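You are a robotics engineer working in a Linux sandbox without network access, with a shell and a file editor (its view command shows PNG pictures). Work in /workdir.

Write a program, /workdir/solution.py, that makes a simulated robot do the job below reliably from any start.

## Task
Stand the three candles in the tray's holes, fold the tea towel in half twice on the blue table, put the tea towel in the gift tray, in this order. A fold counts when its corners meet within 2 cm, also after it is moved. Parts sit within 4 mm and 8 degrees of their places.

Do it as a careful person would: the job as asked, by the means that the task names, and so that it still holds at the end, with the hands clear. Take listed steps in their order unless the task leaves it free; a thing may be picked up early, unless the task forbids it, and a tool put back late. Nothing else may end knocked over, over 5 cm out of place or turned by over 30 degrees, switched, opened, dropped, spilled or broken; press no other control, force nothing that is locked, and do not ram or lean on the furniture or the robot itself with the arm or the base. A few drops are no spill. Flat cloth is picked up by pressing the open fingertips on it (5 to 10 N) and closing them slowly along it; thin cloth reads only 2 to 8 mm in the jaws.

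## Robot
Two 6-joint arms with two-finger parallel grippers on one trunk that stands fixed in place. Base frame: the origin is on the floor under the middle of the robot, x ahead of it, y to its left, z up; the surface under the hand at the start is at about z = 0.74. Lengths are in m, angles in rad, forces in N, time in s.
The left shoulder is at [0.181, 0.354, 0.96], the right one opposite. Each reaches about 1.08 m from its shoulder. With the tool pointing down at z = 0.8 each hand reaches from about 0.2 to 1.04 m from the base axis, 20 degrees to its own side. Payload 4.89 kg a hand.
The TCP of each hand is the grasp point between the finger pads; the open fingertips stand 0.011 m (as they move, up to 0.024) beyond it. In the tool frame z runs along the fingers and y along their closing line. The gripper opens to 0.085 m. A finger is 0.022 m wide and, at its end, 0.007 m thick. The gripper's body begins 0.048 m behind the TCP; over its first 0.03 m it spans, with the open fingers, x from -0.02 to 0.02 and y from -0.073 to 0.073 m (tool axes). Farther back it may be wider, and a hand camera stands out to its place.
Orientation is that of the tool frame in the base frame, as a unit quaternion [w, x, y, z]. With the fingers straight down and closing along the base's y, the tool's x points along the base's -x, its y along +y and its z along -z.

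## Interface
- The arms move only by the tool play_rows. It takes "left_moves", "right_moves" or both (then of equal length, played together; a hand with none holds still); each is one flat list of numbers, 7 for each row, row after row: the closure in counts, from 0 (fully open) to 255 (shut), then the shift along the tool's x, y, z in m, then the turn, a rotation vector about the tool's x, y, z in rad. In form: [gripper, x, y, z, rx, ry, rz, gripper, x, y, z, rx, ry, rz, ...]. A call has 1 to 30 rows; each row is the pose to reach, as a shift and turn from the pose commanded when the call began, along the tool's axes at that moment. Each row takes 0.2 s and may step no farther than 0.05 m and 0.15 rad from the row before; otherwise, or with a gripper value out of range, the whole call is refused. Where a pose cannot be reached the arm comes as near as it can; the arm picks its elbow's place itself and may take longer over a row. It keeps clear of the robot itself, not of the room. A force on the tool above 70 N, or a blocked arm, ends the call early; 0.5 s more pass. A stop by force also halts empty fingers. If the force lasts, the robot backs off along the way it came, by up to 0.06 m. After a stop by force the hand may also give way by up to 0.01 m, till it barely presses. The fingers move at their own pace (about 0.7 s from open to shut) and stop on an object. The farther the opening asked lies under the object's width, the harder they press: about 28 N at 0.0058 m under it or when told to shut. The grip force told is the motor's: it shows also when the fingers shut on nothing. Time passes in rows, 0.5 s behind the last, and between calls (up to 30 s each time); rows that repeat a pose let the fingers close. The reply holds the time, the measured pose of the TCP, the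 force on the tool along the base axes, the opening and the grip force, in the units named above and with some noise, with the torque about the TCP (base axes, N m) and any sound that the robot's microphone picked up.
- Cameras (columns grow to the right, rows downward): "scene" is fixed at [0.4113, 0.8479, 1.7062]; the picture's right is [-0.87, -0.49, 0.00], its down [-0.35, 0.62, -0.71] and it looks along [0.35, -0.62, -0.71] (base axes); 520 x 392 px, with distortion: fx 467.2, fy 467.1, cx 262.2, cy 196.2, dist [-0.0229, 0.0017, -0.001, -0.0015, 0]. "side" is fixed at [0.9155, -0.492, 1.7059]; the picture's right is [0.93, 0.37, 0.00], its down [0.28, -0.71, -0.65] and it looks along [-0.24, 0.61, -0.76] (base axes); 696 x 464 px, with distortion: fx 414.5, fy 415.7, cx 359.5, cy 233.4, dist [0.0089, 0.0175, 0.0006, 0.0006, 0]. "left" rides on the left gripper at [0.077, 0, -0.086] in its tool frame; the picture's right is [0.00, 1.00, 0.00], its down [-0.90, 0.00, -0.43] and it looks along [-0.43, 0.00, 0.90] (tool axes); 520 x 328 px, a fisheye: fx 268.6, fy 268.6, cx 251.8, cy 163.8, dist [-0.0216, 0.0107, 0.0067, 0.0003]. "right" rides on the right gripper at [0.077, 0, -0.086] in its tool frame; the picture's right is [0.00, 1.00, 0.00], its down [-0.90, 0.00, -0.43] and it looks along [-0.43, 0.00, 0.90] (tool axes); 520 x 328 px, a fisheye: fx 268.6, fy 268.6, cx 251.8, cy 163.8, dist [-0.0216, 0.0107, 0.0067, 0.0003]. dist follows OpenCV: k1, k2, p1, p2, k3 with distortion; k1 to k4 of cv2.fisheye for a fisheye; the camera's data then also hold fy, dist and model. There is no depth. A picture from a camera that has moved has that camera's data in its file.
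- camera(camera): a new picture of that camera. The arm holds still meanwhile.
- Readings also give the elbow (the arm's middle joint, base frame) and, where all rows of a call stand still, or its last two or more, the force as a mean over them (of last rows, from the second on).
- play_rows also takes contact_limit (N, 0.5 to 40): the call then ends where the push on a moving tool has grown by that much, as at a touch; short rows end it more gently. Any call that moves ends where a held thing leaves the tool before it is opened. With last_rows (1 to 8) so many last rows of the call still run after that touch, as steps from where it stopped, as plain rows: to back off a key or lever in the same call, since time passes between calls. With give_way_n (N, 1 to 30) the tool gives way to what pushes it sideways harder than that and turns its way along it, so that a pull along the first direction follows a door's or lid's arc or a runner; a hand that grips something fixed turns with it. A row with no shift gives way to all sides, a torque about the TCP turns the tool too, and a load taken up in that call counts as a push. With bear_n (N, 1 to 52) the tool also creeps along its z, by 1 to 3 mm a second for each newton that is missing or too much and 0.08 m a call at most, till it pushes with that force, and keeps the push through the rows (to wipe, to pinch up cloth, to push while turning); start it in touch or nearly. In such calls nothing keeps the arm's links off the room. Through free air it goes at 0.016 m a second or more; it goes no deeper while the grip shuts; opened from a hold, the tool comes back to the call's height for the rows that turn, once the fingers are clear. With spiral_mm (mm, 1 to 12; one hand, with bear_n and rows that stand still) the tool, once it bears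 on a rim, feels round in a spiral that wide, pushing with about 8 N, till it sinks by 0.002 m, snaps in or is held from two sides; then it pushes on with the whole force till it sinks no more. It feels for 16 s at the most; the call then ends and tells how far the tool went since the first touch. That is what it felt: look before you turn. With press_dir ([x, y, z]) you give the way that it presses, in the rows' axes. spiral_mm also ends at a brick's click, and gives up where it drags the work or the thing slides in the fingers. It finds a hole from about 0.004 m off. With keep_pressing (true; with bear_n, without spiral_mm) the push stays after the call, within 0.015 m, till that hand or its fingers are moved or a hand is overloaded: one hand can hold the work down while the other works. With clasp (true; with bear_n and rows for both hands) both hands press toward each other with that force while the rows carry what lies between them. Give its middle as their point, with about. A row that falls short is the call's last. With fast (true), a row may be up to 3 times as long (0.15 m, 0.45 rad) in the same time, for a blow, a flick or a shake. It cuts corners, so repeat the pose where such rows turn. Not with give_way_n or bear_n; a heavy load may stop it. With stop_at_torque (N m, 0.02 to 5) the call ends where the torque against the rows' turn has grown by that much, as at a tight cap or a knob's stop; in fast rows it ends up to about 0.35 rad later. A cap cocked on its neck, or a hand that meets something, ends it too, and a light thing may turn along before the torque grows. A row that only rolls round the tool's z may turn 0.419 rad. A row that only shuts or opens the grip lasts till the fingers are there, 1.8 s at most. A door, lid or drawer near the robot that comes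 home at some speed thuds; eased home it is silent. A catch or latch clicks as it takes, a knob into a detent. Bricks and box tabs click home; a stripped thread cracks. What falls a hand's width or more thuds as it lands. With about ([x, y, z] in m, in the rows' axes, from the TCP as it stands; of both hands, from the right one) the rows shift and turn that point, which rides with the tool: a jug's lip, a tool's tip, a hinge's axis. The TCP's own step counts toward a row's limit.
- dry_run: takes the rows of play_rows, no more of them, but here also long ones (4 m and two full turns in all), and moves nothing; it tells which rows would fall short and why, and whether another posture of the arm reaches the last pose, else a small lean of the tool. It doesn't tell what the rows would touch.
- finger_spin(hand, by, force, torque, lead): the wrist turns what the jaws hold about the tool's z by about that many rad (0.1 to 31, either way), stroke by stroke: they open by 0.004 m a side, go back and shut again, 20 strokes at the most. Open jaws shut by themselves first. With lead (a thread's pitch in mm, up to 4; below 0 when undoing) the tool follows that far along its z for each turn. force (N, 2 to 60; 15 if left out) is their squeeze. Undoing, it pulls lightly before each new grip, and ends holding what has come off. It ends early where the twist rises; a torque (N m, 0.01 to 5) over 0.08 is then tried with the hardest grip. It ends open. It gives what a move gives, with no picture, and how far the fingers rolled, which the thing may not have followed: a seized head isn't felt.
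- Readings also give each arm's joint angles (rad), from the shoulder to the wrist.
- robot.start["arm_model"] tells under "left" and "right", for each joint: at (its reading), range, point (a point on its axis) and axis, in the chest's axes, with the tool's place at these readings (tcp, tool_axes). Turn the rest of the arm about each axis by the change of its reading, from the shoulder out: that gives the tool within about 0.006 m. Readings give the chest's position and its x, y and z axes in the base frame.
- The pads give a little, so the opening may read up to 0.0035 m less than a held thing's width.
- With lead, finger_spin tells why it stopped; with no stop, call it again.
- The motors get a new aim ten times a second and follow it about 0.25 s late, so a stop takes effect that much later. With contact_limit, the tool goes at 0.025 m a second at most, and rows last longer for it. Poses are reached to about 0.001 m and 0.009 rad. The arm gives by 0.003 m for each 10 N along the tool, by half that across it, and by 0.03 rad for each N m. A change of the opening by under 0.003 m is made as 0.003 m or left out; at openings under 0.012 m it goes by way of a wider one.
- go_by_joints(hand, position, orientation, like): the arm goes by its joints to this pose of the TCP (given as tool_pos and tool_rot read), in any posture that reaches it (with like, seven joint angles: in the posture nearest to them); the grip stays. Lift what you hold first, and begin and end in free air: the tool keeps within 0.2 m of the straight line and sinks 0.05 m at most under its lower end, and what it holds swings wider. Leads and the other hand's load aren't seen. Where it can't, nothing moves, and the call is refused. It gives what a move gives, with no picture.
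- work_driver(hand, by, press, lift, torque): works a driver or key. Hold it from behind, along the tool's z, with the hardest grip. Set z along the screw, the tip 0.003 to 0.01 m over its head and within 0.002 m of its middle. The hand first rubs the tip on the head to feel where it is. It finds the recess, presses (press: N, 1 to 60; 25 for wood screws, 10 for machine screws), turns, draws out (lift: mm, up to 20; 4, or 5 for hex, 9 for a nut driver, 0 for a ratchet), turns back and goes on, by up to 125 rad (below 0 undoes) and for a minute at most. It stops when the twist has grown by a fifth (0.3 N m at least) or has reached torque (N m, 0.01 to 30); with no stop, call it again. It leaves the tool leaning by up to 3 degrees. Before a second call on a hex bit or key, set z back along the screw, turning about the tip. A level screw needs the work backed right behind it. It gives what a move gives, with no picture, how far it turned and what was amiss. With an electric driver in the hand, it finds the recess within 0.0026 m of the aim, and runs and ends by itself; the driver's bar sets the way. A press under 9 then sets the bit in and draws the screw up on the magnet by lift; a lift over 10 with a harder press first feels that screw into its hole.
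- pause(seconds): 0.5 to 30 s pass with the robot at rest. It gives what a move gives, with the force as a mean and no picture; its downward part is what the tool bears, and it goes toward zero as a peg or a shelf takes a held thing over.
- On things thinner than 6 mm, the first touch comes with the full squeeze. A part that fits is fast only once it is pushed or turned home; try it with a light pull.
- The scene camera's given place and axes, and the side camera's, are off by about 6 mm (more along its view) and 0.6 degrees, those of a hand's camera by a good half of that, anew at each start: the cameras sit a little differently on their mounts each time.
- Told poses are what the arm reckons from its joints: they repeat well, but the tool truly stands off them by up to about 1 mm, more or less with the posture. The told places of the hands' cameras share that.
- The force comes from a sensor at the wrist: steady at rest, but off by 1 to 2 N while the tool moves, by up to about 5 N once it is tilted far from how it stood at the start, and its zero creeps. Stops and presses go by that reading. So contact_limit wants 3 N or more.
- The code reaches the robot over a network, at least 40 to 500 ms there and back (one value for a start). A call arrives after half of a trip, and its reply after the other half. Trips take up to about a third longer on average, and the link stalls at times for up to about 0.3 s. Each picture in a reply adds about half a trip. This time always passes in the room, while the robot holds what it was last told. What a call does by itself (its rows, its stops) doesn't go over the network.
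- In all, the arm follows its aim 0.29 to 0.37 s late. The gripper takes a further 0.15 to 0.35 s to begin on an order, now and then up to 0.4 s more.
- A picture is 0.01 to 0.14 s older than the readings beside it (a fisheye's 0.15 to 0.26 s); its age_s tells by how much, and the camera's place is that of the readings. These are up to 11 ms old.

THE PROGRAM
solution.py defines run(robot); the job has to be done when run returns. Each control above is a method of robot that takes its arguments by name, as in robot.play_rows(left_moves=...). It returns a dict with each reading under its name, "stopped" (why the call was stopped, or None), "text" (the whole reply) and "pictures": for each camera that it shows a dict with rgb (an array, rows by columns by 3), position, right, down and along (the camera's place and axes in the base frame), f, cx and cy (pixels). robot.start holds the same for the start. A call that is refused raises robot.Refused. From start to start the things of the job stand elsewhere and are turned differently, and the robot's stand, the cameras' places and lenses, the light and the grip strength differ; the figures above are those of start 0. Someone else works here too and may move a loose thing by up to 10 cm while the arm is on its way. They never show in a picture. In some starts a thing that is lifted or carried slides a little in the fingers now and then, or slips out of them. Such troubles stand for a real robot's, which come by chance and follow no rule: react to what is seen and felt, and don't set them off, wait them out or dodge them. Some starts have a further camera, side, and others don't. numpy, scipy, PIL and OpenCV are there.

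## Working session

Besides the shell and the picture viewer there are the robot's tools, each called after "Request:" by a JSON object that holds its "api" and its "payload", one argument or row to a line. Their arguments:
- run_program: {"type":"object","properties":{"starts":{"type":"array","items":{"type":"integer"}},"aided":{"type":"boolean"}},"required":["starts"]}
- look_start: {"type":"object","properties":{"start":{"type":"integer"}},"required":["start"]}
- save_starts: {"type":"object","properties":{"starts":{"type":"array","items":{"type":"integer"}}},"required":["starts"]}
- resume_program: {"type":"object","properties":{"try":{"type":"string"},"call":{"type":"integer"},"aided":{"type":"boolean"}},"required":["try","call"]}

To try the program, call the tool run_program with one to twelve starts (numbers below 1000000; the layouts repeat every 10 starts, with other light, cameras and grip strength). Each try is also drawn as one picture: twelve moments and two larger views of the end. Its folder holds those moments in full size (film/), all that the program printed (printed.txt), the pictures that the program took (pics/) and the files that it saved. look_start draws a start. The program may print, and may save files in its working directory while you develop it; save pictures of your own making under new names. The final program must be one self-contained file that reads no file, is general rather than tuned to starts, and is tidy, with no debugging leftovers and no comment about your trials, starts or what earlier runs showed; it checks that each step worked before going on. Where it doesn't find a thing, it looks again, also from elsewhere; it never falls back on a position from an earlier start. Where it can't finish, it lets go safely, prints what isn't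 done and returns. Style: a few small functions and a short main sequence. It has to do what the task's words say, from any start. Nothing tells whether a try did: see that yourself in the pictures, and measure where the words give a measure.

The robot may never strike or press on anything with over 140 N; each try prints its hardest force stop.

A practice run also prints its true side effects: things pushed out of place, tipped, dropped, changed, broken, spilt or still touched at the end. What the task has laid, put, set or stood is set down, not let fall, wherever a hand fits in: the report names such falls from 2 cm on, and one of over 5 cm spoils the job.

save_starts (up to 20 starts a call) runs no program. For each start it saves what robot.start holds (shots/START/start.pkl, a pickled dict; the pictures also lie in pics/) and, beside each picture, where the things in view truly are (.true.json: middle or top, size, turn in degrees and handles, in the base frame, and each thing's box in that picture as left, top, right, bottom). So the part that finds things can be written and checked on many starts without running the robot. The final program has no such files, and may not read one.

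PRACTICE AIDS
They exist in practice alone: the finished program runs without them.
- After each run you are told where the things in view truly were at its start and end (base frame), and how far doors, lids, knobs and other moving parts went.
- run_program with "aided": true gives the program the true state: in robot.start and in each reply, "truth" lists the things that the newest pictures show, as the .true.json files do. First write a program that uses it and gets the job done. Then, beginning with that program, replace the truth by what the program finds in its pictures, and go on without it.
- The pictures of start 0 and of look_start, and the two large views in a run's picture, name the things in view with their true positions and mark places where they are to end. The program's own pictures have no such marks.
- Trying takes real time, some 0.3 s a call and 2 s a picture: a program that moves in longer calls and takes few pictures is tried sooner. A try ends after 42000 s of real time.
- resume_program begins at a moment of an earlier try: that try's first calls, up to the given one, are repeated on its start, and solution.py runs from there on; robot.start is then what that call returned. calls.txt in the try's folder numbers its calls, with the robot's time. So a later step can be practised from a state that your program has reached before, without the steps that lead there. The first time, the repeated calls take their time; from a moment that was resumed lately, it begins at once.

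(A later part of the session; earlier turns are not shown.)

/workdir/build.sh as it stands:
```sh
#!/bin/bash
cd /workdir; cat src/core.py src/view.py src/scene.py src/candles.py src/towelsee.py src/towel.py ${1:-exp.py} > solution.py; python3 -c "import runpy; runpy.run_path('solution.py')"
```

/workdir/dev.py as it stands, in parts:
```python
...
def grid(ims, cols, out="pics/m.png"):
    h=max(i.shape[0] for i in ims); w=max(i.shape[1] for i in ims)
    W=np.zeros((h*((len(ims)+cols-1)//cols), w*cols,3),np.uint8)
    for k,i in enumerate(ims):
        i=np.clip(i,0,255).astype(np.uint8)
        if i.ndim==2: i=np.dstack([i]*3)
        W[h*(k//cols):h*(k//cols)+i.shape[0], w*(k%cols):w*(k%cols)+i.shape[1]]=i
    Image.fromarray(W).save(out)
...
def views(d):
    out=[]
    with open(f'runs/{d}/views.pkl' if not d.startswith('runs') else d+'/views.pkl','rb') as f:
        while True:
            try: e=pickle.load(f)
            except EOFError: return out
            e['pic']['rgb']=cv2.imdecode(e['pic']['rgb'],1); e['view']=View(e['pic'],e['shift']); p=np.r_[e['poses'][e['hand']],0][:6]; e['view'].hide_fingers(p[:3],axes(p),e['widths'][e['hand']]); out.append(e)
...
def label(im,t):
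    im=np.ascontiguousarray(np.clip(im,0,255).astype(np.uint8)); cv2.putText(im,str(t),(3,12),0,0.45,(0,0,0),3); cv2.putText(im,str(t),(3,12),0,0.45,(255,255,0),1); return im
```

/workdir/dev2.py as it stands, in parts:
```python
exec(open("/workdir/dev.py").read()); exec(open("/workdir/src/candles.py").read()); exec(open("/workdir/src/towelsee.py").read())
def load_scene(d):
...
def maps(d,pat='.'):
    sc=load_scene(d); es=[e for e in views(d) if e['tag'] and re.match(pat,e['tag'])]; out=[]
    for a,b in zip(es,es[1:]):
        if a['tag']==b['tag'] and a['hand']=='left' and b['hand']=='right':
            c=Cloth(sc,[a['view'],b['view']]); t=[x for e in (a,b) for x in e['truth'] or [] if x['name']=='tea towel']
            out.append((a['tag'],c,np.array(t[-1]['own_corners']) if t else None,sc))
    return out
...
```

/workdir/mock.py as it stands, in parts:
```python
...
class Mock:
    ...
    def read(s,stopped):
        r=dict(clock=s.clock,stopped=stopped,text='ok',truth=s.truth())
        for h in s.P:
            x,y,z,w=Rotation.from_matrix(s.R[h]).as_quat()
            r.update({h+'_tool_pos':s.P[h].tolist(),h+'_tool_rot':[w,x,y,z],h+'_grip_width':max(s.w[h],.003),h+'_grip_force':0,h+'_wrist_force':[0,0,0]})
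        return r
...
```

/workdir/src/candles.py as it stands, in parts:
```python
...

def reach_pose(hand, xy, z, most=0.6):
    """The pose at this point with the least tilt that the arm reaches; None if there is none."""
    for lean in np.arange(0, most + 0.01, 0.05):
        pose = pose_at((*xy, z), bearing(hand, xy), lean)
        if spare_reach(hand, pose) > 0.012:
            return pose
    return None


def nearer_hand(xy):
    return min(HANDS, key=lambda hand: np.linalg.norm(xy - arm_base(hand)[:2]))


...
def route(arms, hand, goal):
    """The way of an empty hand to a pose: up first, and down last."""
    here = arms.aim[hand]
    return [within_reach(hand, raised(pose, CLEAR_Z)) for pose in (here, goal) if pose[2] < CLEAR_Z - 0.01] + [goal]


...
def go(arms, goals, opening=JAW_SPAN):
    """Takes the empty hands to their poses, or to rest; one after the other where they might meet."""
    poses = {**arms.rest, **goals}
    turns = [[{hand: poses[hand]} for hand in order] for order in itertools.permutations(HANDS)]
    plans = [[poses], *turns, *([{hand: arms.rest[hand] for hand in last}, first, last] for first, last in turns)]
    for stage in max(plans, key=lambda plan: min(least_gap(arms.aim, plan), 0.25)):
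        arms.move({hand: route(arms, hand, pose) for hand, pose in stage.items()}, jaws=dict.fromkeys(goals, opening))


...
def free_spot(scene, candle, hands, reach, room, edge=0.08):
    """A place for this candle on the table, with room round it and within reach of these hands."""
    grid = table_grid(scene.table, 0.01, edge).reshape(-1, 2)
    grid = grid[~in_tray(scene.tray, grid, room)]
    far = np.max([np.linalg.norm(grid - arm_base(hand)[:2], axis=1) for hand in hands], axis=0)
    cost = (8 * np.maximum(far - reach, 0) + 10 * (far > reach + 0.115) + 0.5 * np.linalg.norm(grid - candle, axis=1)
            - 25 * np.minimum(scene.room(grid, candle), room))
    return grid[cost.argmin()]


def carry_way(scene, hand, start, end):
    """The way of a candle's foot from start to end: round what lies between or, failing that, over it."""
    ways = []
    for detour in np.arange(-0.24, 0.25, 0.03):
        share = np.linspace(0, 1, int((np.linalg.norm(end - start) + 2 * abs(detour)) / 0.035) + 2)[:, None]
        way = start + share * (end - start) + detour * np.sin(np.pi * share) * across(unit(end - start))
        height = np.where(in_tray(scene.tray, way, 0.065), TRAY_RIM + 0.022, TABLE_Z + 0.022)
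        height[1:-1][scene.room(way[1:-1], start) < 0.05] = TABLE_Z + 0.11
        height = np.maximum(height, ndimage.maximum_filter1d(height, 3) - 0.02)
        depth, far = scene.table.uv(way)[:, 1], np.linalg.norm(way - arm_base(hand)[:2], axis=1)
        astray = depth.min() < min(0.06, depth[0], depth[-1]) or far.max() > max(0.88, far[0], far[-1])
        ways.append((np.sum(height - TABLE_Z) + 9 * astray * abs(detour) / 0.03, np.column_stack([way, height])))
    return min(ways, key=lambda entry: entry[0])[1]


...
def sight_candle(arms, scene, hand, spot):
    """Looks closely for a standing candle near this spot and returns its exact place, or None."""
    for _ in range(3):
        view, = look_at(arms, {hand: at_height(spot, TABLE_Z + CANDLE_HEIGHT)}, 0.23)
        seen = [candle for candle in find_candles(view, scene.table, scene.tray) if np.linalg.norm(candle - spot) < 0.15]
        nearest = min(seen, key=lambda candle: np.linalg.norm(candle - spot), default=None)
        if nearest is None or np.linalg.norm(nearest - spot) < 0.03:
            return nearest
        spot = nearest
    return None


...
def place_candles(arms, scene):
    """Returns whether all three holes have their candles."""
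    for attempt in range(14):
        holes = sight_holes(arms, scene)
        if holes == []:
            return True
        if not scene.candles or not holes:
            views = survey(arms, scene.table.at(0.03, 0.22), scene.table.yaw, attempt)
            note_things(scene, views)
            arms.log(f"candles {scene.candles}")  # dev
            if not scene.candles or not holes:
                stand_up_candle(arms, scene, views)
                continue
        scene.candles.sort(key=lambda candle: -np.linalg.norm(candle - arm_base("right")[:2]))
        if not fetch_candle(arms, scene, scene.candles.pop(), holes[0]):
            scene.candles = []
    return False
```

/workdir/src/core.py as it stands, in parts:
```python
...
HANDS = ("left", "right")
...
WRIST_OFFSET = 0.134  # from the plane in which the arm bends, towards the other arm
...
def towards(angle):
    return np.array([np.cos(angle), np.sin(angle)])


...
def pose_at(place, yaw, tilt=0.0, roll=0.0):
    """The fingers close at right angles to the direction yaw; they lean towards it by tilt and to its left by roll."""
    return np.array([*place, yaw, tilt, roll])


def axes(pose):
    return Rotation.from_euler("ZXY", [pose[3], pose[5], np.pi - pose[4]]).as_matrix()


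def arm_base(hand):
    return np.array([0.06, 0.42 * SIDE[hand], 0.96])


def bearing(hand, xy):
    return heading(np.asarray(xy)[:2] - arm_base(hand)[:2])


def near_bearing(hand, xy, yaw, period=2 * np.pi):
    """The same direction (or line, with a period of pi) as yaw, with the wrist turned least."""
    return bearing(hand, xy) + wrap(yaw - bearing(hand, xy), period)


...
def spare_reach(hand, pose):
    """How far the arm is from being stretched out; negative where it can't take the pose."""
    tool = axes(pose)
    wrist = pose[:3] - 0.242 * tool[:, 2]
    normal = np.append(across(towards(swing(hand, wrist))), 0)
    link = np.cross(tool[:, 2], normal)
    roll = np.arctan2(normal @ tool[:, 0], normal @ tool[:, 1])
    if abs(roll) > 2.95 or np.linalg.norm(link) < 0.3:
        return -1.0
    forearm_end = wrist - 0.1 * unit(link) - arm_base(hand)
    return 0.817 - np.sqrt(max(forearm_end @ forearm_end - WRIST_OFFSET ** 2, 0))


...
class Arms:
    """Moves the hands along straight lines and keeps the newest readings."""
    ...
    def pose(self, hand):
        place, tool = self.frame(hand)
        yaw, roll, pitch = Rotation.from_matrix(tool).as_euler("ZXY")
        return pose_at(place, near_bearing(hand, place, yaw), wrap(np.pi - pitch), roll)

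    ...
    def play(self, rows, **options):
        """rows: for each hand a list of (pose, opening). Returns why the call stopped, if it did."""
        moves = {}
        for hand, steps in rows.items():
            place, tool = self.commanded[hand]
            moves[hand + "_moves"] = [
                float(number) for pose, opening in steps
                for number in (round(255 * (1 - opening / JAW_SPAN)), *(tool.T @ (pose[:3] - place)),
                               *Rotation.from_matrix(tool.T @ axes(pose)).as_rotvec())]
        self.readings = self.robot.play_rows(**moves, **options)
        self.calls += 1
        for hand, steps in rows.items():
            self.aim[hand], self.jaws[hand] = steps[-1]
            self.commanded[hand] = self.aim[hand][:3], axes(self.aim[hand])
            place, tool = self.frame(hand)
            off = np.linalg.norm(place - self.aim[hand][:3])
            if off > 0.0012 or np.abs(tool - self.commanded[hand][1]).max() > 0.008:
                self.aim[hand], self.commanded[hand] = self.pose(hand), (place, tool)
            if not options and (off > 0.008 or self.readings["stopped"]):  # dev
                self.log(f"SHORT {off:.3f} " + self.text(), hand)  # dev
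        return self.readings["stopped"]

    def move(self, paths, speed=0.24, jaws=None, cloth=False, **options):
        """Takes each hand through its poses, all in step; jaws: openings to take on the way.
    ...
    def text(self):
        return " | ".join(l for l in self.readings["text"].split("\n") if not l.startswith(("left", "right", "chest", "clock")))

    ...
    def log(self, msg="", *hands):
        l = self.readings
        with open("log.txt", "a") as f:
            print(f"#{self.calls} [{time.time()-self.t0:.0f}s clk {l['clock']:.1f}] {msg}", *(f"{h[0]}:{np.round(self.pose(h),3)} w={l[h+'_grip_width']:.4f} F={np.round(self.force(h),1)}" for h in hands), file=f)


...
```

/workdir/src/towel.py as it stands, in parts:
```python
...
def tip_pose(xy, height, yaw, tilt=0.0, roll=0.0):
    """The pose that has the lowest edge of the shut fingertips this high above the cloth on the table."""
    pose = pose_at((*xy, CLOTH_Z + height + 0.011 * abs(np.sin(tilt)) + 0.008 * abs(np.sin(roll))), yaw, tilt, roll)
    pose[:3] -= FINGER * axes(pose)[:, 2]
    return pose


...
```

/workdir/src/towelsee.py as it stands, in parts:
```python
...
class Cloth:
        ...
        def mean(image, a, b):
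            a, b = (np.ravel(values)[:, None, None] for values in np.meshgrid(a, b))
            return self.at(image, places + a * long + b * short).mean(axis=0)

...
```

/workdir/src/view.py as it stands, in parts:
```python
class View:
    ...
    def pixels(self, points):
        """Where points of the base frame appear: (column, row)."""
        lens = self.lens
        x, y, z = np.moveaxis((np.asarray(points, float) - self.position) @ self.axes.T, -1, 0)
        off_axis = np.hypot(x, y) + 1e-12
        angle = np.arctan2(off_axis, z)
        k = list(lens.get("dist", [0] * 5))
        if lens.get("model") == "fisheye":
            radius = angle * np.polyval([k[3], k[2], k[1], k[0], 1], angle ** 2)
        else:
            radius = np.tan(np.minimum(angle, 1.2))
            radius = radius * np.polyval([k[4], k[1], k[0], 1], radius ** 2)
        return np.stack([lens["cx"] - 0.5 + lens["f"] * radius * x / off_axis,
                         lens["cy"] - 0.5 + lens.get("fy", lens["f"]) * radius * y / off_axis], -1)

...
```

View /workdir/pics/m.png

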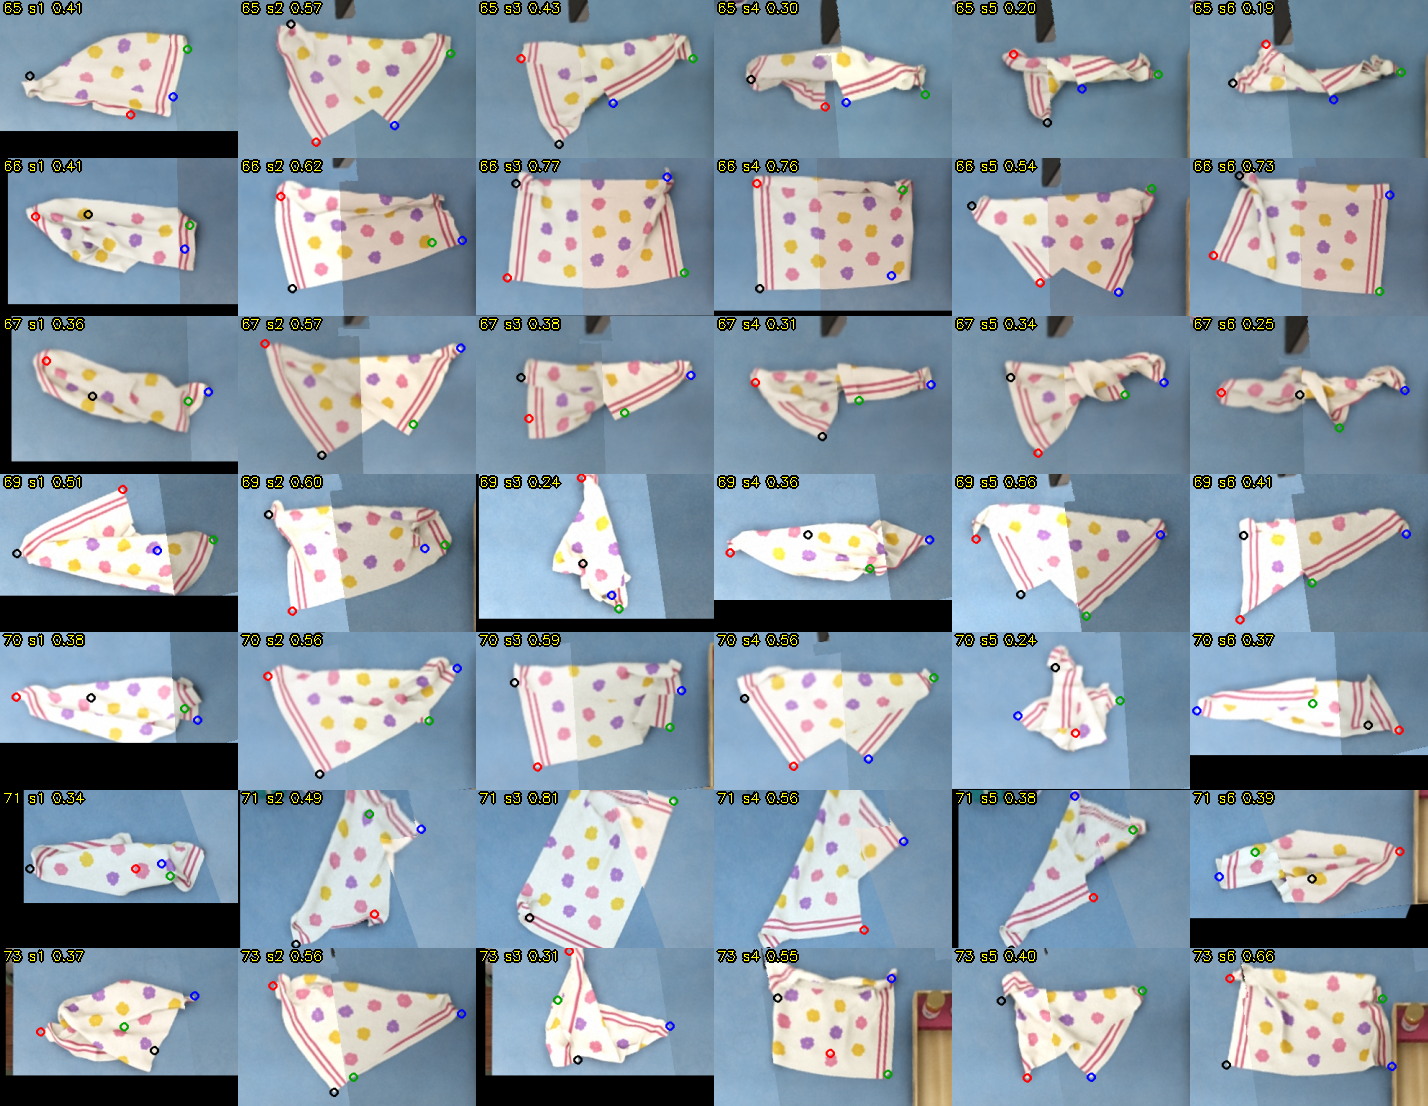

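```bash
cd /workdir; cat dev.py; cat > t11.py <<'EOF'
exec(open('dev2.py').read())
ims=[]
for d,t in [a.split(':') for a in sys.argv[1:]]:
    for t,c,tc,sc in maps('011_start'+d,t+'$')[:1]:
        im=np.ascontiguousarray(np.clip(c.rgb,0,255).astype(np.uint8))
        r,q=np.argwhere(c.mask).mean(axis=0).astype(int); im=np.pad(im,((200,200),(200,200),(0,0)))
        im=cv2.resize(im[r+200-120:r+200+90,q+200-165:q+200+165][::-1,::-1],None,fx=1.4,fy=1.4,interpolation=cv2.INTER_CUBIC)
        ims.append(label(im,f"{d} {t} {c.share:.2f} z{np.round(1000*(tc[:,2]-.74)).astype(int).tolist()}"))
grid(ims,3)
EOF
python3 t11.py 65:s2 67:s2 69:s5 70:s2 70:s4 66:s5 63:s2 68:s2 73:s2 64:s2 72:s2 73:s5
```

```text
import glob, json, pickle, os, sys
for f in ("core","view","scene"):
    exec(open(f"/workdir/src/{f}.py").read())
from PIL import Image
def grid(ims, cols, out="pics/m.png"):
    h=max(i.shape[0] for i in ims); w=max(i.shape[1] for i in ims)
    W=np.zeros((h*((len(ims)+cols-1)//cols), w*cols,3),np.uint8)
    for k,i in enumerate(ims):
        i=np.clip(i,0,255).astype(np.uint8)
        if i.ndim==2: i=np.dstack([i]*3)
        W[h*(k//cols):h*(k//cols)+i.shape[0], w*(k%cols):w*(k%cols)+i.shape[1]]=i
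    Image.fromarray(W).save(out)
def logs(pat):
    return {d.split('start')[-1]: pickle.load(open(d+'/log.pkl','rb')) for d in sorted(glob.glob(f'runs/{pat}'), key=lambda d:int(d.split('start')[-1].split('_')[0])) if os.path.exists(d+'/log.pkl')}
def views(d):
    out=[]
    with open(f'runs/{d}/views.pkl' if not d.startswith('runs') else d+'/views.pkl','rb') as f:
        while True:
            try: e=pickle.load(f)
            except EOFError: return out
            e['pic']['rgb']=cv2.imdecode(e['pic']['rgb'],1); e['view']=View(e['pic'],e['shift']); p=np.r_[e['poses'][e['hand']],0][:6]; e['view'].hide_fingers(p[:3],axes(p),e['widths'][e['hand']]); out.append(e)
def true_table(es):
    t=[x for e in es for x in (e['truth'] or []) if x['name']=='blue table'][0]; d=towards(np.radians(t['yaw']+90))
    T=Frame(np.array(t['top'][:2])-0.34*d,d); T.length=1.3; T.depth=.7; return T
def label(im,t):
    im=np.ascontiguousarray(np.clip(im,0,255).astype(np.uint8)); cv2.putText(im,str(t),(3,12),0,0.45,(0,0,0),3); cv2.putText(im,str(t),(3,12),0,0.45,(255,255,0),1); return im
```

View /workdir/pics/m.png

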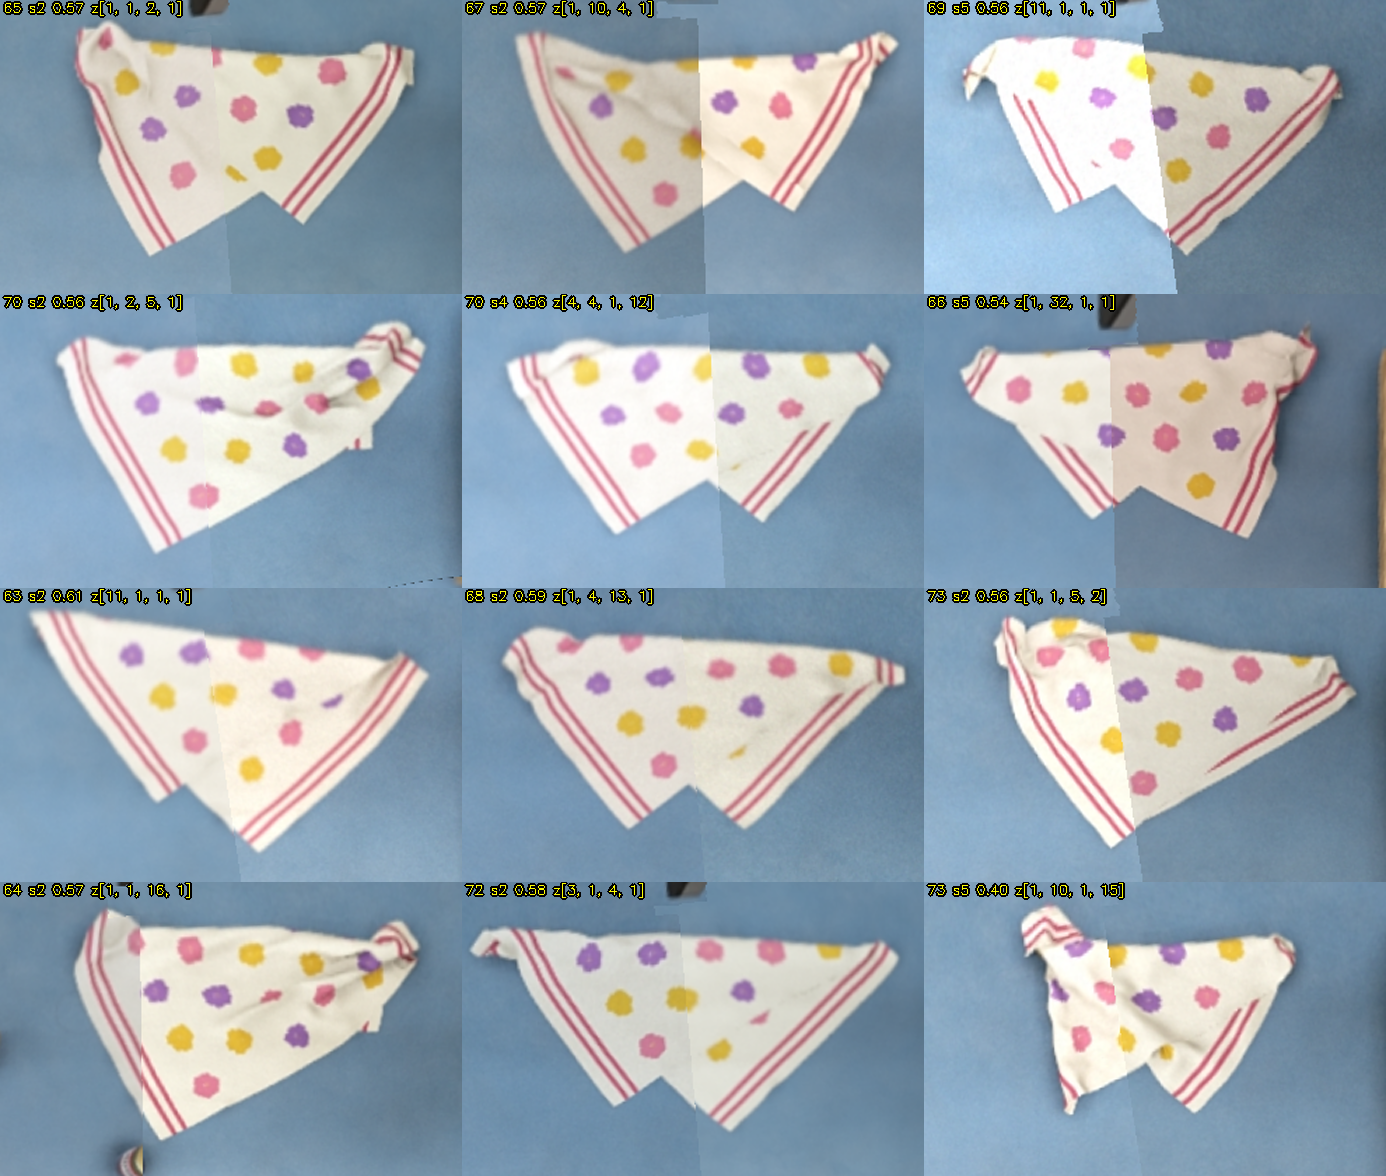

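```bash
cd /workdir; for s in 61 63 68; do echo $s; sed -n '/ends/,$p' runs/011_start$s/log.txt | sed 's/^#\([0-9]*\) \[[0-9]*s clk \([0-9]*\)\.[0-9]\]/\1 \2/' | grep -v "SHORT\|lifted" | cut -c1-230; done; cat t5.py
```

```text
61
105 251 ends [array([236., 174.]), array([-249.,  176.])] true [[242, -1], [-248, 0], [-231, 214], [192, 225]] off [array([220., 174.]), array([-230.,  168.])]
110 270 pinched 0.055 l:[ 0.856 -0.109  0.767 -1.25   0.244  0.001] w=0.0031 F=[ 0.1 -0.9  8.4] r:[ 0.99  -0.538  0.767 -1.255  0.241  0.006] w=0.0031 F=[-1.   0.3  7.9]
110 270 fold1 [0.23 0.18] 0 room 0.013 reach 0.012 apart 0.21 edge True
112 276 taut 0.461 True l:[ 0.82  -0.068  0.977 -2.351 -0.035  0.14 ] w=0.0021 F=[ 0.2  0.8 -0.6] r:[ 0.499 -0.396  0.978 -2.356  0.002 -0.005] w=0.0029 F=[-0.4  0.   0.3]
113 280 laid l:[ 0.901 -0.153  0.771 -2.363 -0.092  0.49 ] w=0.0021 F=[0.1 1.5 2.2] r:[ 0.588 -0.48   0.77  -2.358  0.003 -0.003] w=0.0029 F=[-0.6  0.4  2.5]
118 288 == fold1: [[261, -130, 0], [-233, -159, 9], [-244, -157, 1], [244, -151, 5]] open 0.51 top 0.766 pairs [13, 28, 477, 487, 495, 505]
121 291 == strip: [[258, 29, 0], [-236, 2, 9], [-246, 4, 1], [241, 8, 5]] open 0.51 top 0.766 pairs [13, 28, 477, 487, 495, 505]
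121 291 STRIP two depths [176, 174, 171, 172, 182] length 0.507 corners [0.9, 0.79, 0.75]
125 307 pinched 0.075 r:[ 0.747 -0.313  0.766 -0.795  0.008  0.006] w=0.0047 F=[-0.8 -0.8 22.5]
126 307 == pinch2: [[237, 52, 0], [-214, 29, 7], [-223, 33, 1], [222, 28, 5]] open 0.45 top 0.778 pairs [12, 28, 436, 446, 451, 461]
130 312 == ridge: [[236, 54, 0], [-216, 29, 7], [-226, 33, 1], [221, 30, 5]] open 0.45 top 0.779 pairs [12, 28, 438, 448, 453, 462]
134 324 clasped 0.07 r:[ 0.699 -0.266  0.77  -0.797 -0.002 -0.005] w=0.0036 F=[ 0.  -0.7  1. ]
135 324 == clasp: [[221, 45, 0], [-199, 26, 7], [-211, 30, 1], [214, 26, 5]] open 0.42 top 0.786 pairs [15, 20, 413, 421, 426, 433]
135 324 fold2 [-0.01  0.2 ] -90 room 0.058 reach 0.101 apart 1.00 edge False
137 328 == hung2: [[-56, -349, 46], [-59, -285, 60], [-68, -296, 45], [-75, -307, 48]] open 0.06 top 1.037 pairs [14, 21, 30, 46, 54, 65]
138 331 laid r:[ 0.594 -0.504  0.774 -0.786  0.004 -0.   ] w=0.0039 F=[ 0.4 -0.2  2.2]
139 331 == laid2: [[-74, -216, 1], [-54, -183, 0], [-57, -209, 0], [-71, -214, 0]] open 0.22 top 0.79 pairs [3, 15, 18, 26, 35, 38]
144 340 == fold2: [[-74, -217, 1], [-54, -183, 0], [-57, -209, 0], [-71, -214, 0]] open 0.25 top 0.787 pairs [4, 15, 19, 26, 35, 39]
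146 344 packet 0.257 0.183 lengths [251, 253, 240] widths [181, 179, 177]
146 344 == box: [[-91, -128, 1], [-68, -95, 0], [-73, -121, 0], [-88, -125, 0]] open 0.25 top 0.787 pairs [4, 15, 19, 26, 35, 39]
149 354 scooped  r:[ 0.596 -0.504  0.767 -0.86   0.001  0.055] w=0.0039 F=[-1.5 -1.8  6.5]
150 354 == scooped: [[-86, -125, 2], [-65, -93, 0], [-69, -117, 0], [-83, -123, 0]] open 0.22 top 0.784 pairs [4, 15, 18, 25, 35, 38]
152 361 == hung3: [[-87, -275, 12], [-21, -220, 40], [-65, -244, 11], [-72, -246, 12]] open 0.07 top 0.995 pairs [7, 34, 39, 58, 63, 91]
157 372 == tray: [[-84, -203, 8], [-38, -209, 5], [-67, -210, 5], [-79, -210, 6]] open 0.25 top 0.789 pairs [9, 12, 19, 29, 41, 47]
63
113 257 ends [array([237., 172.]), array([-243.,  174.])] true [[244, 0], [-246, 0], [-231, 341], [214, 243]] off [array([221., 172.]), array([-227.,  174.])]
118 274 pinched 0.055 l:[ 0.882  0.423  0.766  1.439  0.006 -0.002] w=0.0029 F=[-0.2 -1.1  7.9] r:[ 0.825 -0.02   0.766  1.439 -0.001 -0.007] w=0.0032 F=[0.7 0.8 9. ]
118 274 fold1 [0.11 0.2 ] 0 room 0.033 reach 0.016 apart 0.23 edge True
120 280 taut 0.473 True l:[ 0.661  0.422  0.975  1.568 -0.004  0.007] w=0.0029 F=[-0.4 -2.2 -0.4] r:[ 0.661 -0.051  0.974  1.564  0.006  0.003] w=0.0026 F=[-0.5  2.5 -0.2]
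121 284 laid l:[0.785 0.419 0.769 1.568 0.001 0.001] w=0.0029 F=[-0.9 -0.4 -0.3] r:[ 0.786 -0.05   0.77   1.574 -0.003  0.008] w=0.0026 F=[-1.8  0.9  3.5]
126 291 == fold1: [[249, -134, 0], [-242, -144, 2], [-250, -137, 0], [242, -148, 2]] open 0.5 top 0.758 pairs [11, 16, 484, 491, 492, 499]
129 295 == strip: [[248, 17, 0], [-243, 3, 2], [-251, 9, 0], [241, 3, 2]] open 0.5 top 0.758 pairs [11, 16, 484, 491, 492, 499]
129 295 STRIP two depths [180, 176, 174, 176, 178] length 0.504 corners [0.99, 0.79, 0.77]
133 311 pinched 0.075 r:[0.786 0.189 0.768 0.01  0.204 0.003] w=0.0061 F=[-0.6  0.7 15.5]
134 311 == pinch2: [[230, 48, 0], [-223, 35, 2], [-230, 43, 0], [225, 33, 2]] open 0.46 top 0.775 pairs [11, 16, 448, 453, 455, 460]
138 317 == ridge: [[230, 48, 0], [-224, 36, 2], [-231, 44, 0], [225, 33, 2]] open 0.46 top 0.778 pairs [11, 16, 449, 454, 456, 461]
142 329 clasped 0.07 r:[ 0.724  0.186  0.77   0.008 -0.004  0.002] w=0.0035 F=[-0.4  0.5  0.6]
143 329 == clasp: [[218, 42, 1], [-198, 28, 2], [-212, 38, 0], [216, 28, 1]] open 0.42 top 0.787 pairs [14, 17, 414, 416, 428, 430]
143 329 fold2 [-0.11  0.18] -90 room 0.038 reach 0.037 apart 1.00 edge False
145 333 == hung2: [[2, -321, 49], [-3, -308, 56], [11, -304, 40], [7, -309, 41]] open 0.07 top 1.052 pairs [6, 15, 16, 18, 21, 22]
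146 336 laid r:[ 0.765 -0.034  0.772 -0.002 -0.     0.01 ] w=0.0035 F=[0.3 1.3 0.7]
147 336 == laid2: [[-63, -216, 2], [-56, -175, 0], [-52, -214, 0], [-60, -216, 2]] open 0.23 top 0.784 pairs [3, 8, 11, 39, 41, 42]
152 344 == fold2: [[-65, -200, 1], [-57, -160, 0], [-53, -199, 0], [-61, -201, 2]] open 0.24 top 0.785 pairs [4, 8, 12, 39, 41, 41]
154 347 packet 0.260 0.180 lengths [258, 242, 259] widths [166, 174, 176]
154 347 == box: [[-71, -124, 1], [-63, -84, 0], [-59, -123, 0], [-67, -125, 2]] open 0.24 top 0.785 pairs [4, 8, 12, 39, 41, 41]
157 355 scooped  r:[ 0.771 -0.035  0.768 -0.004 -0.     0.056] w=0.0070 F=[ 0.5 -2.4  6.2]
158 355 == scooped: [[-78, -122, 2], [-69, -83, 0], [-66, -122, 0], [-74, -124, 3]] open 0.22 top 0.78 pairs [5, 9, 12, 39, 40, 41]
160 362 == hung3: [[-68, -255, 31], [-29, -234, 37], [-22, -247, 1], [-27, -251, 4]] open 0.08 top 1.0 pairs [7, 37, 39, 45, 49, 55]
165 373 == tray: [[-93, -181, 6], [-34, -172, 5], [-84, -202, 5], [-90, -200, 6]] open 0.23 top 0.784 pairs [6, 19, 23, 58, 60, 63]
68
182 401 ends [array([245., 172.]), array([-246.,  174.])] true [[247, -1], [-244, 1], [-245, 285], [208, 211]] off [array([229., 172.]), array([-230.,  174.])]
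187 419 pinched 0.055 l:[ 0.967  0.414  0.765  1.415 -0.001 -0.004] w=0.0032 F=[-0.2 -0.2  7.8] r:[ 0.893 -0.04   0.765  1.411  0.008 -0.006] w=0.0032 F=[ 0.4 -0.2  9.5]
187 419 fold1 [0.09 0.18] 0 room 0.013 reach 0.005 apart 0.24 edge True
189 424 taut 0.479 True l:[0.69  0.404 0.976 1.565 0.004 0.007] w=0.0028 F=[-0.4  0.  -0.9] r:[ 0.691 -0.074  0.977  1.568 -0.004  0.01 ] w=0.0028 F=[0.1 0.  0.1]
190 428 laid l:[0.816 0.401 0.769 1.574 0.    0.003] w=0.0028 F=[-0.1 -0.4  0. ] r:[ 0.815 -0.072  0.769  1.576  0.     0.003] w=0.0028 F=[-0.8  0.5  0.3]
195 434 == fold1: [[245, -159, 5], [-245, -160, 2], [-253, -159, 0], [242, -156, 2]] open 0.51 top 0.752 pairs [5, 8, 487, 490, 495, 498]
198 437 == strip: [[249, 4, 5], [-241, 5, 2], [-249, 6, 0], [246, 7, 2]] open 0.51 top 0.752 pairs [5, 8, 487, 490, 495, 498]
198 437 STRIP quarter depths [182, 176, 173, 174, 178] length 0.498 corners [1.0, 1.0, 0.98, 0.97]
202 453 pinched 0.075 r:[ 0.778  0.163  0.766 -0.002  0.08   0.01 ] w=0.0068 F=[-1.2  1.7 15.9]
203 453 == pinch2: [[225, 20, 5], [-217, 29, 2], [-225, 31, 0], [221, 23, 2]] open 0.44 top 0.774 pairs [6, 8, 438, 442, 446, 450]
203 453 fold2 [-0.15  0.16] -90 room 0.012 reach 0.021 apart 1.00 edge False
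205 457 == hung2: [[-31, -354, 44], [3, -318, 41], [40, -326, 20], [-2, -336, 44]] open 0.09 top 1.053 pairs [19, 34, 43, 49, 50, 80]
206 461 laid r:[ 0.796 -0.074  0.773  0.     0.008  0.006] w=0.0064 F=[-0.4  1.2  2.4]
207 461 == laid2: [[-60, -236, 0], [-30, -229, 0], [15, -258, 0], [-35, -229, 1]] open 0.24 top 0.781 pairs [5, 26, 31, 54, 58, 78]
212 468 == fold2: [[-60, -235, 0], [-30, -228, 0], [15, -257, 0], [-35, -228, 1]] open 0.26 top 0.783 pairs [5, 26, 31, 54, 58, 78]
214 472 packet 0.280 0.194 lengths [244, 266, 248] widths [163, 190, 183]
214 472 == box: [[-96, -100, 0], [-65, -102, 0], [-31, -144, 0], [-70, -101, 1]] open 0.26 top 0.783 pairs [5, 26, 31, 54, 58, 78]
217 482 scooped  r:[ 0.769 -0.05   0.767 -0.315  0.002  0.061] w=0.0032 F=[-1.  -1.8  8. ]
218 482 == scooped: [[-100, -99, 0], [-71, -103, 0], [-38, -145, 0], [-75, -100, 1]] open 0.24 top 0.782 pairs [5, 25, 29, 53, 58, 77]
220 489 == hung3: [[-79, -284, 25], [-57, -248, 8], [-44, -277, -30], [-58, -275, 10]] open 0.07 top 0.999 pairs [27, 27, 42, 45, 50, 66]
225 499 == tray: [[-99, -192, 5], [-66, -210, 5], [-56, -223, 40], [-75, -208, 9]] open 0.25 top 0.785 pairs [10, 29, 38, 39, 39, 64]
exec(open('dev2.py').read()); exec(open('src/towel.py').read())
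for s in range(40,50):
    sc=load_scene(f'009_start{s}')
    t=time.time()
    print(s, *[spread_lane(sc,g).info for g in (0.55,0.42,0.27)], sep=' | ')
    print('    ', *[(lambda l:f"{l.info} {l.score:.2f}")(trail_lane(sc,h)) for h in HANDS], find_lane(sc,0.155,0.494,{'left':0.23,'right':-0.23},[("right",0,0)]).info, f"{time.time()-t:.1f}", sep=' | ')
```

```bash
cd /workdir; grep -n "^#13[4-9] \|^#14[0-3] " runs/011_start70/log.txt | cut -c1-260; sed -n '134,140p' runs/011_start70/calls.txt | cut -c1-300; ls runs/011_start70; python3 - <<'EOF'
import pickle
st=pickle.load(open('shots/0/start.pkl','rb'))
for j in st['arm_model']['right']['joints'] if 'joints' in st['arm_model']['right'] else [st['arm_model']['right']]: print(j)
EOF
ls runs/011_start62; tail -5 runs/011_start62/log.txt | cut -c1-250; tail -5 runs/011_start62/printed.txt
```

```text
59:#136 [2246s clk 303.4] == s4: [[770, 421, 744], [1015, 31, 744], [790, 214, 741], [957, 557, 752]] open 0.53 top 0.774 pairs [208, 231, 290, 382, 461, 529]
60:#136 [2246s clk 303.4] share 0.56 corners [0.96, 0.84] depths None
61:#136 [2246s clk 303.4] chosen l3:0.51/58 r2:0.96/4
62:#137 [2251s clk 305.6] SHORT 0.383  l:[ 0.78   0.533  1.112 -0.006  0.112 -0.002] w=0.0601 F=[ 0.2 -0.1  0.7]
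63:#137 [2251s clk 305.6] SHORT 0.370  r:[ 0.764  0.038  1.116 -0.303  0.074  0.007] w=0.0605 F=[-0.8  0.2 -0.2]
64:#141 [2446s clk 334.6] pinched 0.06 l:[ 0.985  0.542  0.766 -0.444  0.123  0.001] w=0.0032 F=[-0.5 -0.2 10.5] r:[ 0.766  0.052  1.084 -0.437  0.04   0.015] w=0.0000 F=[-0.3  0.2 -0.2]
65:#142 [2505s clk 339.5] lifted l:[ 0.769  0.477  1.14  -0.004  0.002  0.   ] w=0.0032 F=[ 0.7 -0.2 -0.4] r:[ 0.769 -0.046  1.146 -0.002  0.04   0.02 ] w=0.0000 F=[-0.3  0.1  0.3]
66:#143 [2532s clk 341.9] taut 0.607 False l:[ 0.769  0.519  1.14  -0.004  0.002 -0.002] w=0.0032 F=[ 0.5 -0.3 -0.7] r:[ 0.769 -0.089  1.146 -0.002  0.04   0.02 ] w=0.0000 F=[-0.7  0.3 -0.2]
67:#143 [2532s clk 341.9] spread [0.09 0.36] 0 room 0.015 reach 0.016 apart 0.20 edge True
134 303.4 s play_rows
135 303.5 s camera
136 303.7 s camera
137 305.6 s play_rows
138 323.0 s play_rows
139 325.3 s play_rows
140 327.1 s play_rows
calls.txt
film
film.png
log.txt
pics
printed.txt
scene.pkl
solution.py
views.pkl
{'at': [0.27157, 0.44733, 0.0, 1.41354, 1.86174, 1.57062, 0.2721], 'range': [[-2.96706, 2.96706], [-1.65806, 1.95477], [0.0, 0.0], [0.03491, 2.86234], [-1.15192, 4.76475], [-2.96706, 2.96706], [-3.05433, 3.05433]], 'point': [[0.06, -0.42, 0.0], [0.023, -0.2871, 0.0], [0.023, -0.2871, 0.0], [0.2352, -0.3639, 0.3832], [0.5971, -0.2632, 0.2711], [0.563, -0.1408, 0.2711], [0.6594, -0.114, 0.1711]], 'axis': [[0.0, 0.0, 1.0], [-0.2683, 0.9633, 0.0], [0.0, 0.0, 0.0], [-0.2683, 0.9633, 0.0], [0.2683, -0.9633, 0.0], [-0.9633, -0.2683, -0.0008], [0.0008, 0.0003, -1.0]], 'slides': [False, False, False, False, False, False, False], 'tcp': [0.6595, -0.1139, 0.0291], 'tool_axes': [[-1.0, 0.0004, -0.0008], [0.0004, 1.0, 0.0003], [0.0008, 0.0003, -1.0]]}ls: cannot access 'runs/011_start62': No such file or directory
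tail: cannot open 'runs/011_start62/log.txt' for reading: No such file or directory
tail: cannot open 'runs/011_start62/printed.txt' for reading: No such file or directory
```

```bash
cd /workdir; cat > exp_probe.py <<'EOF'


def run(robot):
    arms = Arms(robot)
    base, b = arm_base("right")[:2], -np.pi / 4
    out = open("log2.txt", "w")
    for sign in (1, -1):
        yaw = b + sign * np.pi / 2
        arms.move({"right": [tip_pose(base + 0.5 * towards(b), 0.3, yaw)]})
        place, tool = arms.commanded["right"]
        for h in (0.06, 0.28):
            for lean in (0, -0.3, -0.6):
                poses = [tip_pose(base + r * towards(b), h, yaw, 0, -sign * lean) for r in np.arange(0.4, 0.05, -0.03)]
                rows = [float(n) for pose in poses for n in (0, *(tool.T @ (pose[:3] - place)), *Rotation.from_matrix(tool.T @ axes(pose)).as_rotvec())]
                r = robot.dry_run(right_moves=rows)
                print(sign, h, lean, [round(float(spare_reach("right", p)), 2) for p in poses], r["text"][:330].replace("\n", " | "), file=out, flush=True)
EOF
./build.sh exp_probe.py
```

```text
(no output)
```

Request:
{"api": "run_program", "payload": {
  "starts": [1],
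  "aided": true
}}

```text
start 1: the program ran to its end; ended at 16 s after 14 calls; force stops 0; side effects: none; picture: runs/012_start1/film.png
truly, at the start (base frame, m): amber candle middle [0.776, -0.135, 0.775], turned -27.0 degrees; amber candle middle [0.883, -0.255, 0.775], turned -168.0 degrees; amber candle middle [0.828, -0.33, 0.775], turned 164.0 degrees; tea towel middle [0.634, -0.41, 0.765], its own corners [[0.774, -0.461, 0.741], [0.638, -0.466, 0.741], [0.543, -0.347, 0.746], [0.672, -0.269, 0.741]], 25% lying open; blue table top [0.707, -0.608, 0.74], turned -135.0 degrees; gift tray top [0.361, -0.735, 0.745], turned -135.0 degrees; gift tray middle [0.389, -0.764, 0.76], turned -135.0 degrees
truly, at the end (base frame, m): amber candle middle [0.776, -0.135, 0.775], turned -27.0 degrees; amber candle middle [0.883, -0.255, 0.775], turned -168.0 degrees; amber candle middle [0.828, -0.33, 0.775], turned 164.0 degrees; tea towel middle [0.634, -0.41, 0.765], its own corners [[0.774, -0.461, 0.741], [0.638, -0.466, 0.741], [0.543, -0.347, 0.746], [0.672, -0.269, 0.741]], 25% lying open; blue table top [0.707, -0.608, 0.74], turned -135.0 degrees; gift tray top [0.361, -0.735, 0.745], turned -135.0 degrees; gift tray middle [0.389, -0.764, 0.76], turned -135.0 degrees
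```

```bash
cd /workdir; cat runs/012_start1/log2.txt | cut -c1-420
```

```text
1 0.06 0 [0.52, 0.55, 0.58, 0.61, 0.64, 0.66, 0.69, 0.7, 0.71, -1.0, -1.0, -1.0] right hand would fall short: row 7, 8, 9, 10, 11, 12 (row 7: the arm would meet the robot's body; short by 0.029 m and 0.0 rad; no clear posture reaches the last pose from here)
1 0.06 -0.3 [0.43, 0.46, 0.49, 0.52, 0.55, 0.58, 0.61, 0.63, 0.66, 0.68, 0.7, 0.7] right hand would fall short: row 10, 11, 12 (row 10: the arm would meet the robot's body; short by 0.024 m and 0.0 rad; no clear posture reaches the last pose from here)
1 0.06 -0.6 [0.35, 0.38, 0.41, 0.44, 0.47, 0.5, 0.53, 0.56, 0.59, 0.62, 0.65, 0.67] right hand would fall short: row 11, 12 (row 11: the arm would meet the robot's body; short by 0.033 m and 0.0 rad; no clear posture reaches the last pose from here)
1 0.28 0 [0.39, 0.41, 0.43, 0.44, 0.46, 0.47, 0.48, 0.49, 0.49, -1.0, -1.0, -1.0] right hand would fall short: row 10, 11, 12 (row 10: joint 6 at its end (1 is at the shoulder); short by 0.004 m and 0.0 rad; no clear posture reaches the last pose from here; it does with the tool turned by [0.367, 0.367, 0.0] rad about the base axes)
1 0.28 -0.3 [0.31, 0.34, 0.36, 0.38, 0.4, 0.42, 0.43, 0.45, 0.46, 0.47, 0.48, 0.48] right hand would fall short: row 12 (row 12: the arm would meet the robot's body; short by 0.023 m and 0.0 rad; no clear posture reaches the last pose from here; it does with the tool turned by [0.0, 0.262, 0.052] rad about the base axes)
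1 0.28 -0.6 [0.25, 0.28, 0.3, 0.32, 0.35, 0.37, 0.39, 0.41, 0.43, 0.44, 0.46, 0.47] every row is in reach
-1 0.06 0 [0.52, 0.55, 0.58, 0.61, 0.64, 0.66, 0.69, 0.7, 0.71, 0.67, 0.7, 0.72] right hand would fall short: row 7, 8, 9, 10, 11, 12 (row 7: the arm would meet the robot's body; short by 0.029 m and 0.0 rad; no clear posture reaches the last pose from here)
-1 0.06 -0.3 [0.43, 0.46, 0.49, 0.52, 0.55, 0.58, 0.61, 0.63, 0.66, 0.68, 0.7, 0.7] right hand would fall short: row 10, 11, 12 (row 10: the arm would meet the robot's body; short by 0.024 m and 0.0 rad; no clear posture reaches the last pose from here)
-1 0.06 -0.6 [0.35, 0.38, 0.41, 0.44, 0.47, 0.5, 0.53, 0.56, 0.59, 0.62, 0.65, 0.67] right hand would fall short: row 11, 12 (row 11: the arm would meet the robot's body; short by 0.033 m and 0.0 rad; no clear posture reaches the last pose from here)
-1 0.28 0 [0.39, 0.41, 0.43, 0.44, 0.46, 0.47, 0.48, 0.49, 0.49, 0.48, 0.49, 0.49] right hand would fall short: row 10, 11, 12 (row 10: the arm can't take that pose from this posture; short by 0.005 m and 0.0 rad; no clear posture reaches the last pose from here; it does with the tool turned by [0.367, 0.367, 0.0] rad about the base axes)
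-1 0.28 -0.3 [0.31, 0.34, 0.36, 0.38, 0.4, 0.42, 0.43, 0.45, 0.46, 0.47, 0.48, 0.48] right hand would fall short: row 12 (row 12: the arm would meet the robot's body; short by 0.024 m and 0.0 rad; no clear posture reaches the last pose from here; it does with the tool turned by [0.192, 0.192, 0.0] rad about the base axes)
-1 0.28 -0.6 [0.25, 0.28, 0.3, 0.32, 0.35, 0.37, 0.39, 0.41, 0.43, 0.44, 0.46, 0.47] every row is in reach
```

```bash
cd /workdir; cp -r src src_011; cp exp.py src_011/; python3 - <<'EOF'
import re
def sub(path, old, new):
    s=open(path).read(); assert s.count(old)==1, (path, old, s.count(old)); open(path,'w').write(s.replace(old,new))

# core: inner limit, logging
sub('src/core.py','''    """How far the arm is from being stretched out; negative where it can't take the pose."""''',
'''    """How far the arm is from being stretched out or doubled up; negative where it can't take the pose."""''')
sub('src/core.py','''    return 0.817 - np.sqrt(max(forearm_end @ forearm_end - WRIST_OFFSET ** 2, 0))''',
'''    return min(0.817 - np.sqrt(max(forearm_end @ forearm_end - WRIST_OFFSET ** 2, 0)), radius(hand, wrist) - 0.25)''')
sub('src/core.py','''def near_bearing(''','''def radius(hand, xy):
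    return np.linalg.norm(np.asarray(xy)[..., :2] - arm_base(hand)[:2], axis=-1)


def near_bearing(''')
sub('src/core.py','''self.log(f"SHORT {off:.3f} " + self.text(), hand)''','''self.log(f"SHORT {off:.3f} {self.readings['stopped']} " + self.text(), hand)''')
sub('src/core.py','off > 0.008 or','off > 0.012 or')
s=open('src/view.py').read()
s=s.replace("radius = angle *","offset = angle *").replace("radius = np.tan","offset = np.tan").replace("radius = radius * np.polyval([k[4], k[1], k[0], 1], radius ** 2)","offset = offset * np.polyval([k[4], k[1], k[0], 1], offset ** 2)").replace("* radius * x","* offset * x").replace("* radius * y","* offset * y")
open('src/view.py','w').write(s)
for f in ('core','candles','towel'):
    s=open(f'src/{f}.py').read()
    s=s.replace('def radius(hand','def stretch_to(hand').replace('radius(hand, wrist)','stretch_to(hand, wrist)')
    open(f'src/{f}.py','w').write(s)
s=open('src/core.py').read().replace('stretch_to','distance_to'); open('src/core.py','w').write(s)

# candles
sub('src/candles.py','''def reach_pose(hand, xy, z, most=0.6):
    """The pose at this point with the least tilt that the arm reaches; None if there is none."""
    for lean in np.arange(0, most + 0.01, 0.05):
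        pose = pose_at((*xy, z), bearing(hand, xy), lean)
        if spare_reach(hand, pose) > 0.012:
            return pose
    return None
''','''def reach_pose(hand, xy, z, most=0.95):
    """The pose at this point with the least tilt that the arm reaches; None if there is none."""
    for lean in np.arange(0, most + 0.01, 0.05):
        pose = pose_at((*xy, z), bearing(hand, xy), lean)
        if spare_reach(hand, pose) > (0.012 if lean < 0.62 else 0.003):
            return pose
    return None
''')
sub('src/candles.py','''    return min(HANDS, key=lambda hand: np.linalg.norm(xy - arm_base(hand)[:2]))''','''    return min(HANDS, key=lambda hand: distance_to(hand, xy))''')
sub('src/candles.py','''        arms.move({hand: route(arms, hand, pose) for hand, pose in stage.items()}, jaws=dict.fromkeys(goals, opening))
''','''        for _ in range(3):
            arms.move({hand: route(arms, hand, pose) for hand, pose in stage.items()}, jaws=dict.fromkeys(goals, opening))
            if all(np.linalg.norm(arms.pose(hand)[:3] - pose[:3]) < 0.02 for hand, pose in stage.items()):
                break
''')
sub('src/candles.py','''np.max([np.linalg.norm(grid - arm_base(hand)[:2], axis=1) for hand in hands], axis=0)''','''np.max([distance_to(hand, grid) for hand in hands], axis=0)''')
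sub('src/candles.py','''np.linalg.norm(way - arm_base(hand)[:2], axis=1)''','''distance_to(hand, way)''')
sub('src/candles.py','''-np.linalg.norm(candle - arm_base("right")[:2]))''','''-distance_to("right", candle))''')
EOF
cat > t12.py <<'EOF'
exec(open('dev2.py').read()); exec(open('src/towel.py').read())
import pickle
out=[]
for d in sorted(glob.glob('runs/01[01]_*')):
    d=d[5:]
    if not os.path.exists(f'runs/{d}/scene.pkl'): continue
    es=[e for e in views(d) if e['tag'] and re.match(r's\d',e['tag'])]
    out.append((d,len(es)))
print(out)
EOF
python3 t12.py
```

```text
[('010_start50', 16), ('010_start51', 16), ('010_start52', 12), ('010_start53', 16), ('010_start54', 16), ('010_start55', 16), ('010_start56', 16), ('010_start57', 16), ('010_start58', 16), ('010_start59', 16), ('010_start60', 16), ('010_start62', 16), ('011_start61', 8), ('011_start63', 8), ('011_start64', 10), ('011_start65', 18), ('011_start66', 18), ('011_start67', 18), ('011_start68', 8), ('011_start69', 18), ('011_start70', 18), ('011_start71', 18), ('011_start72', 18), ('011_start73', 18)]
```

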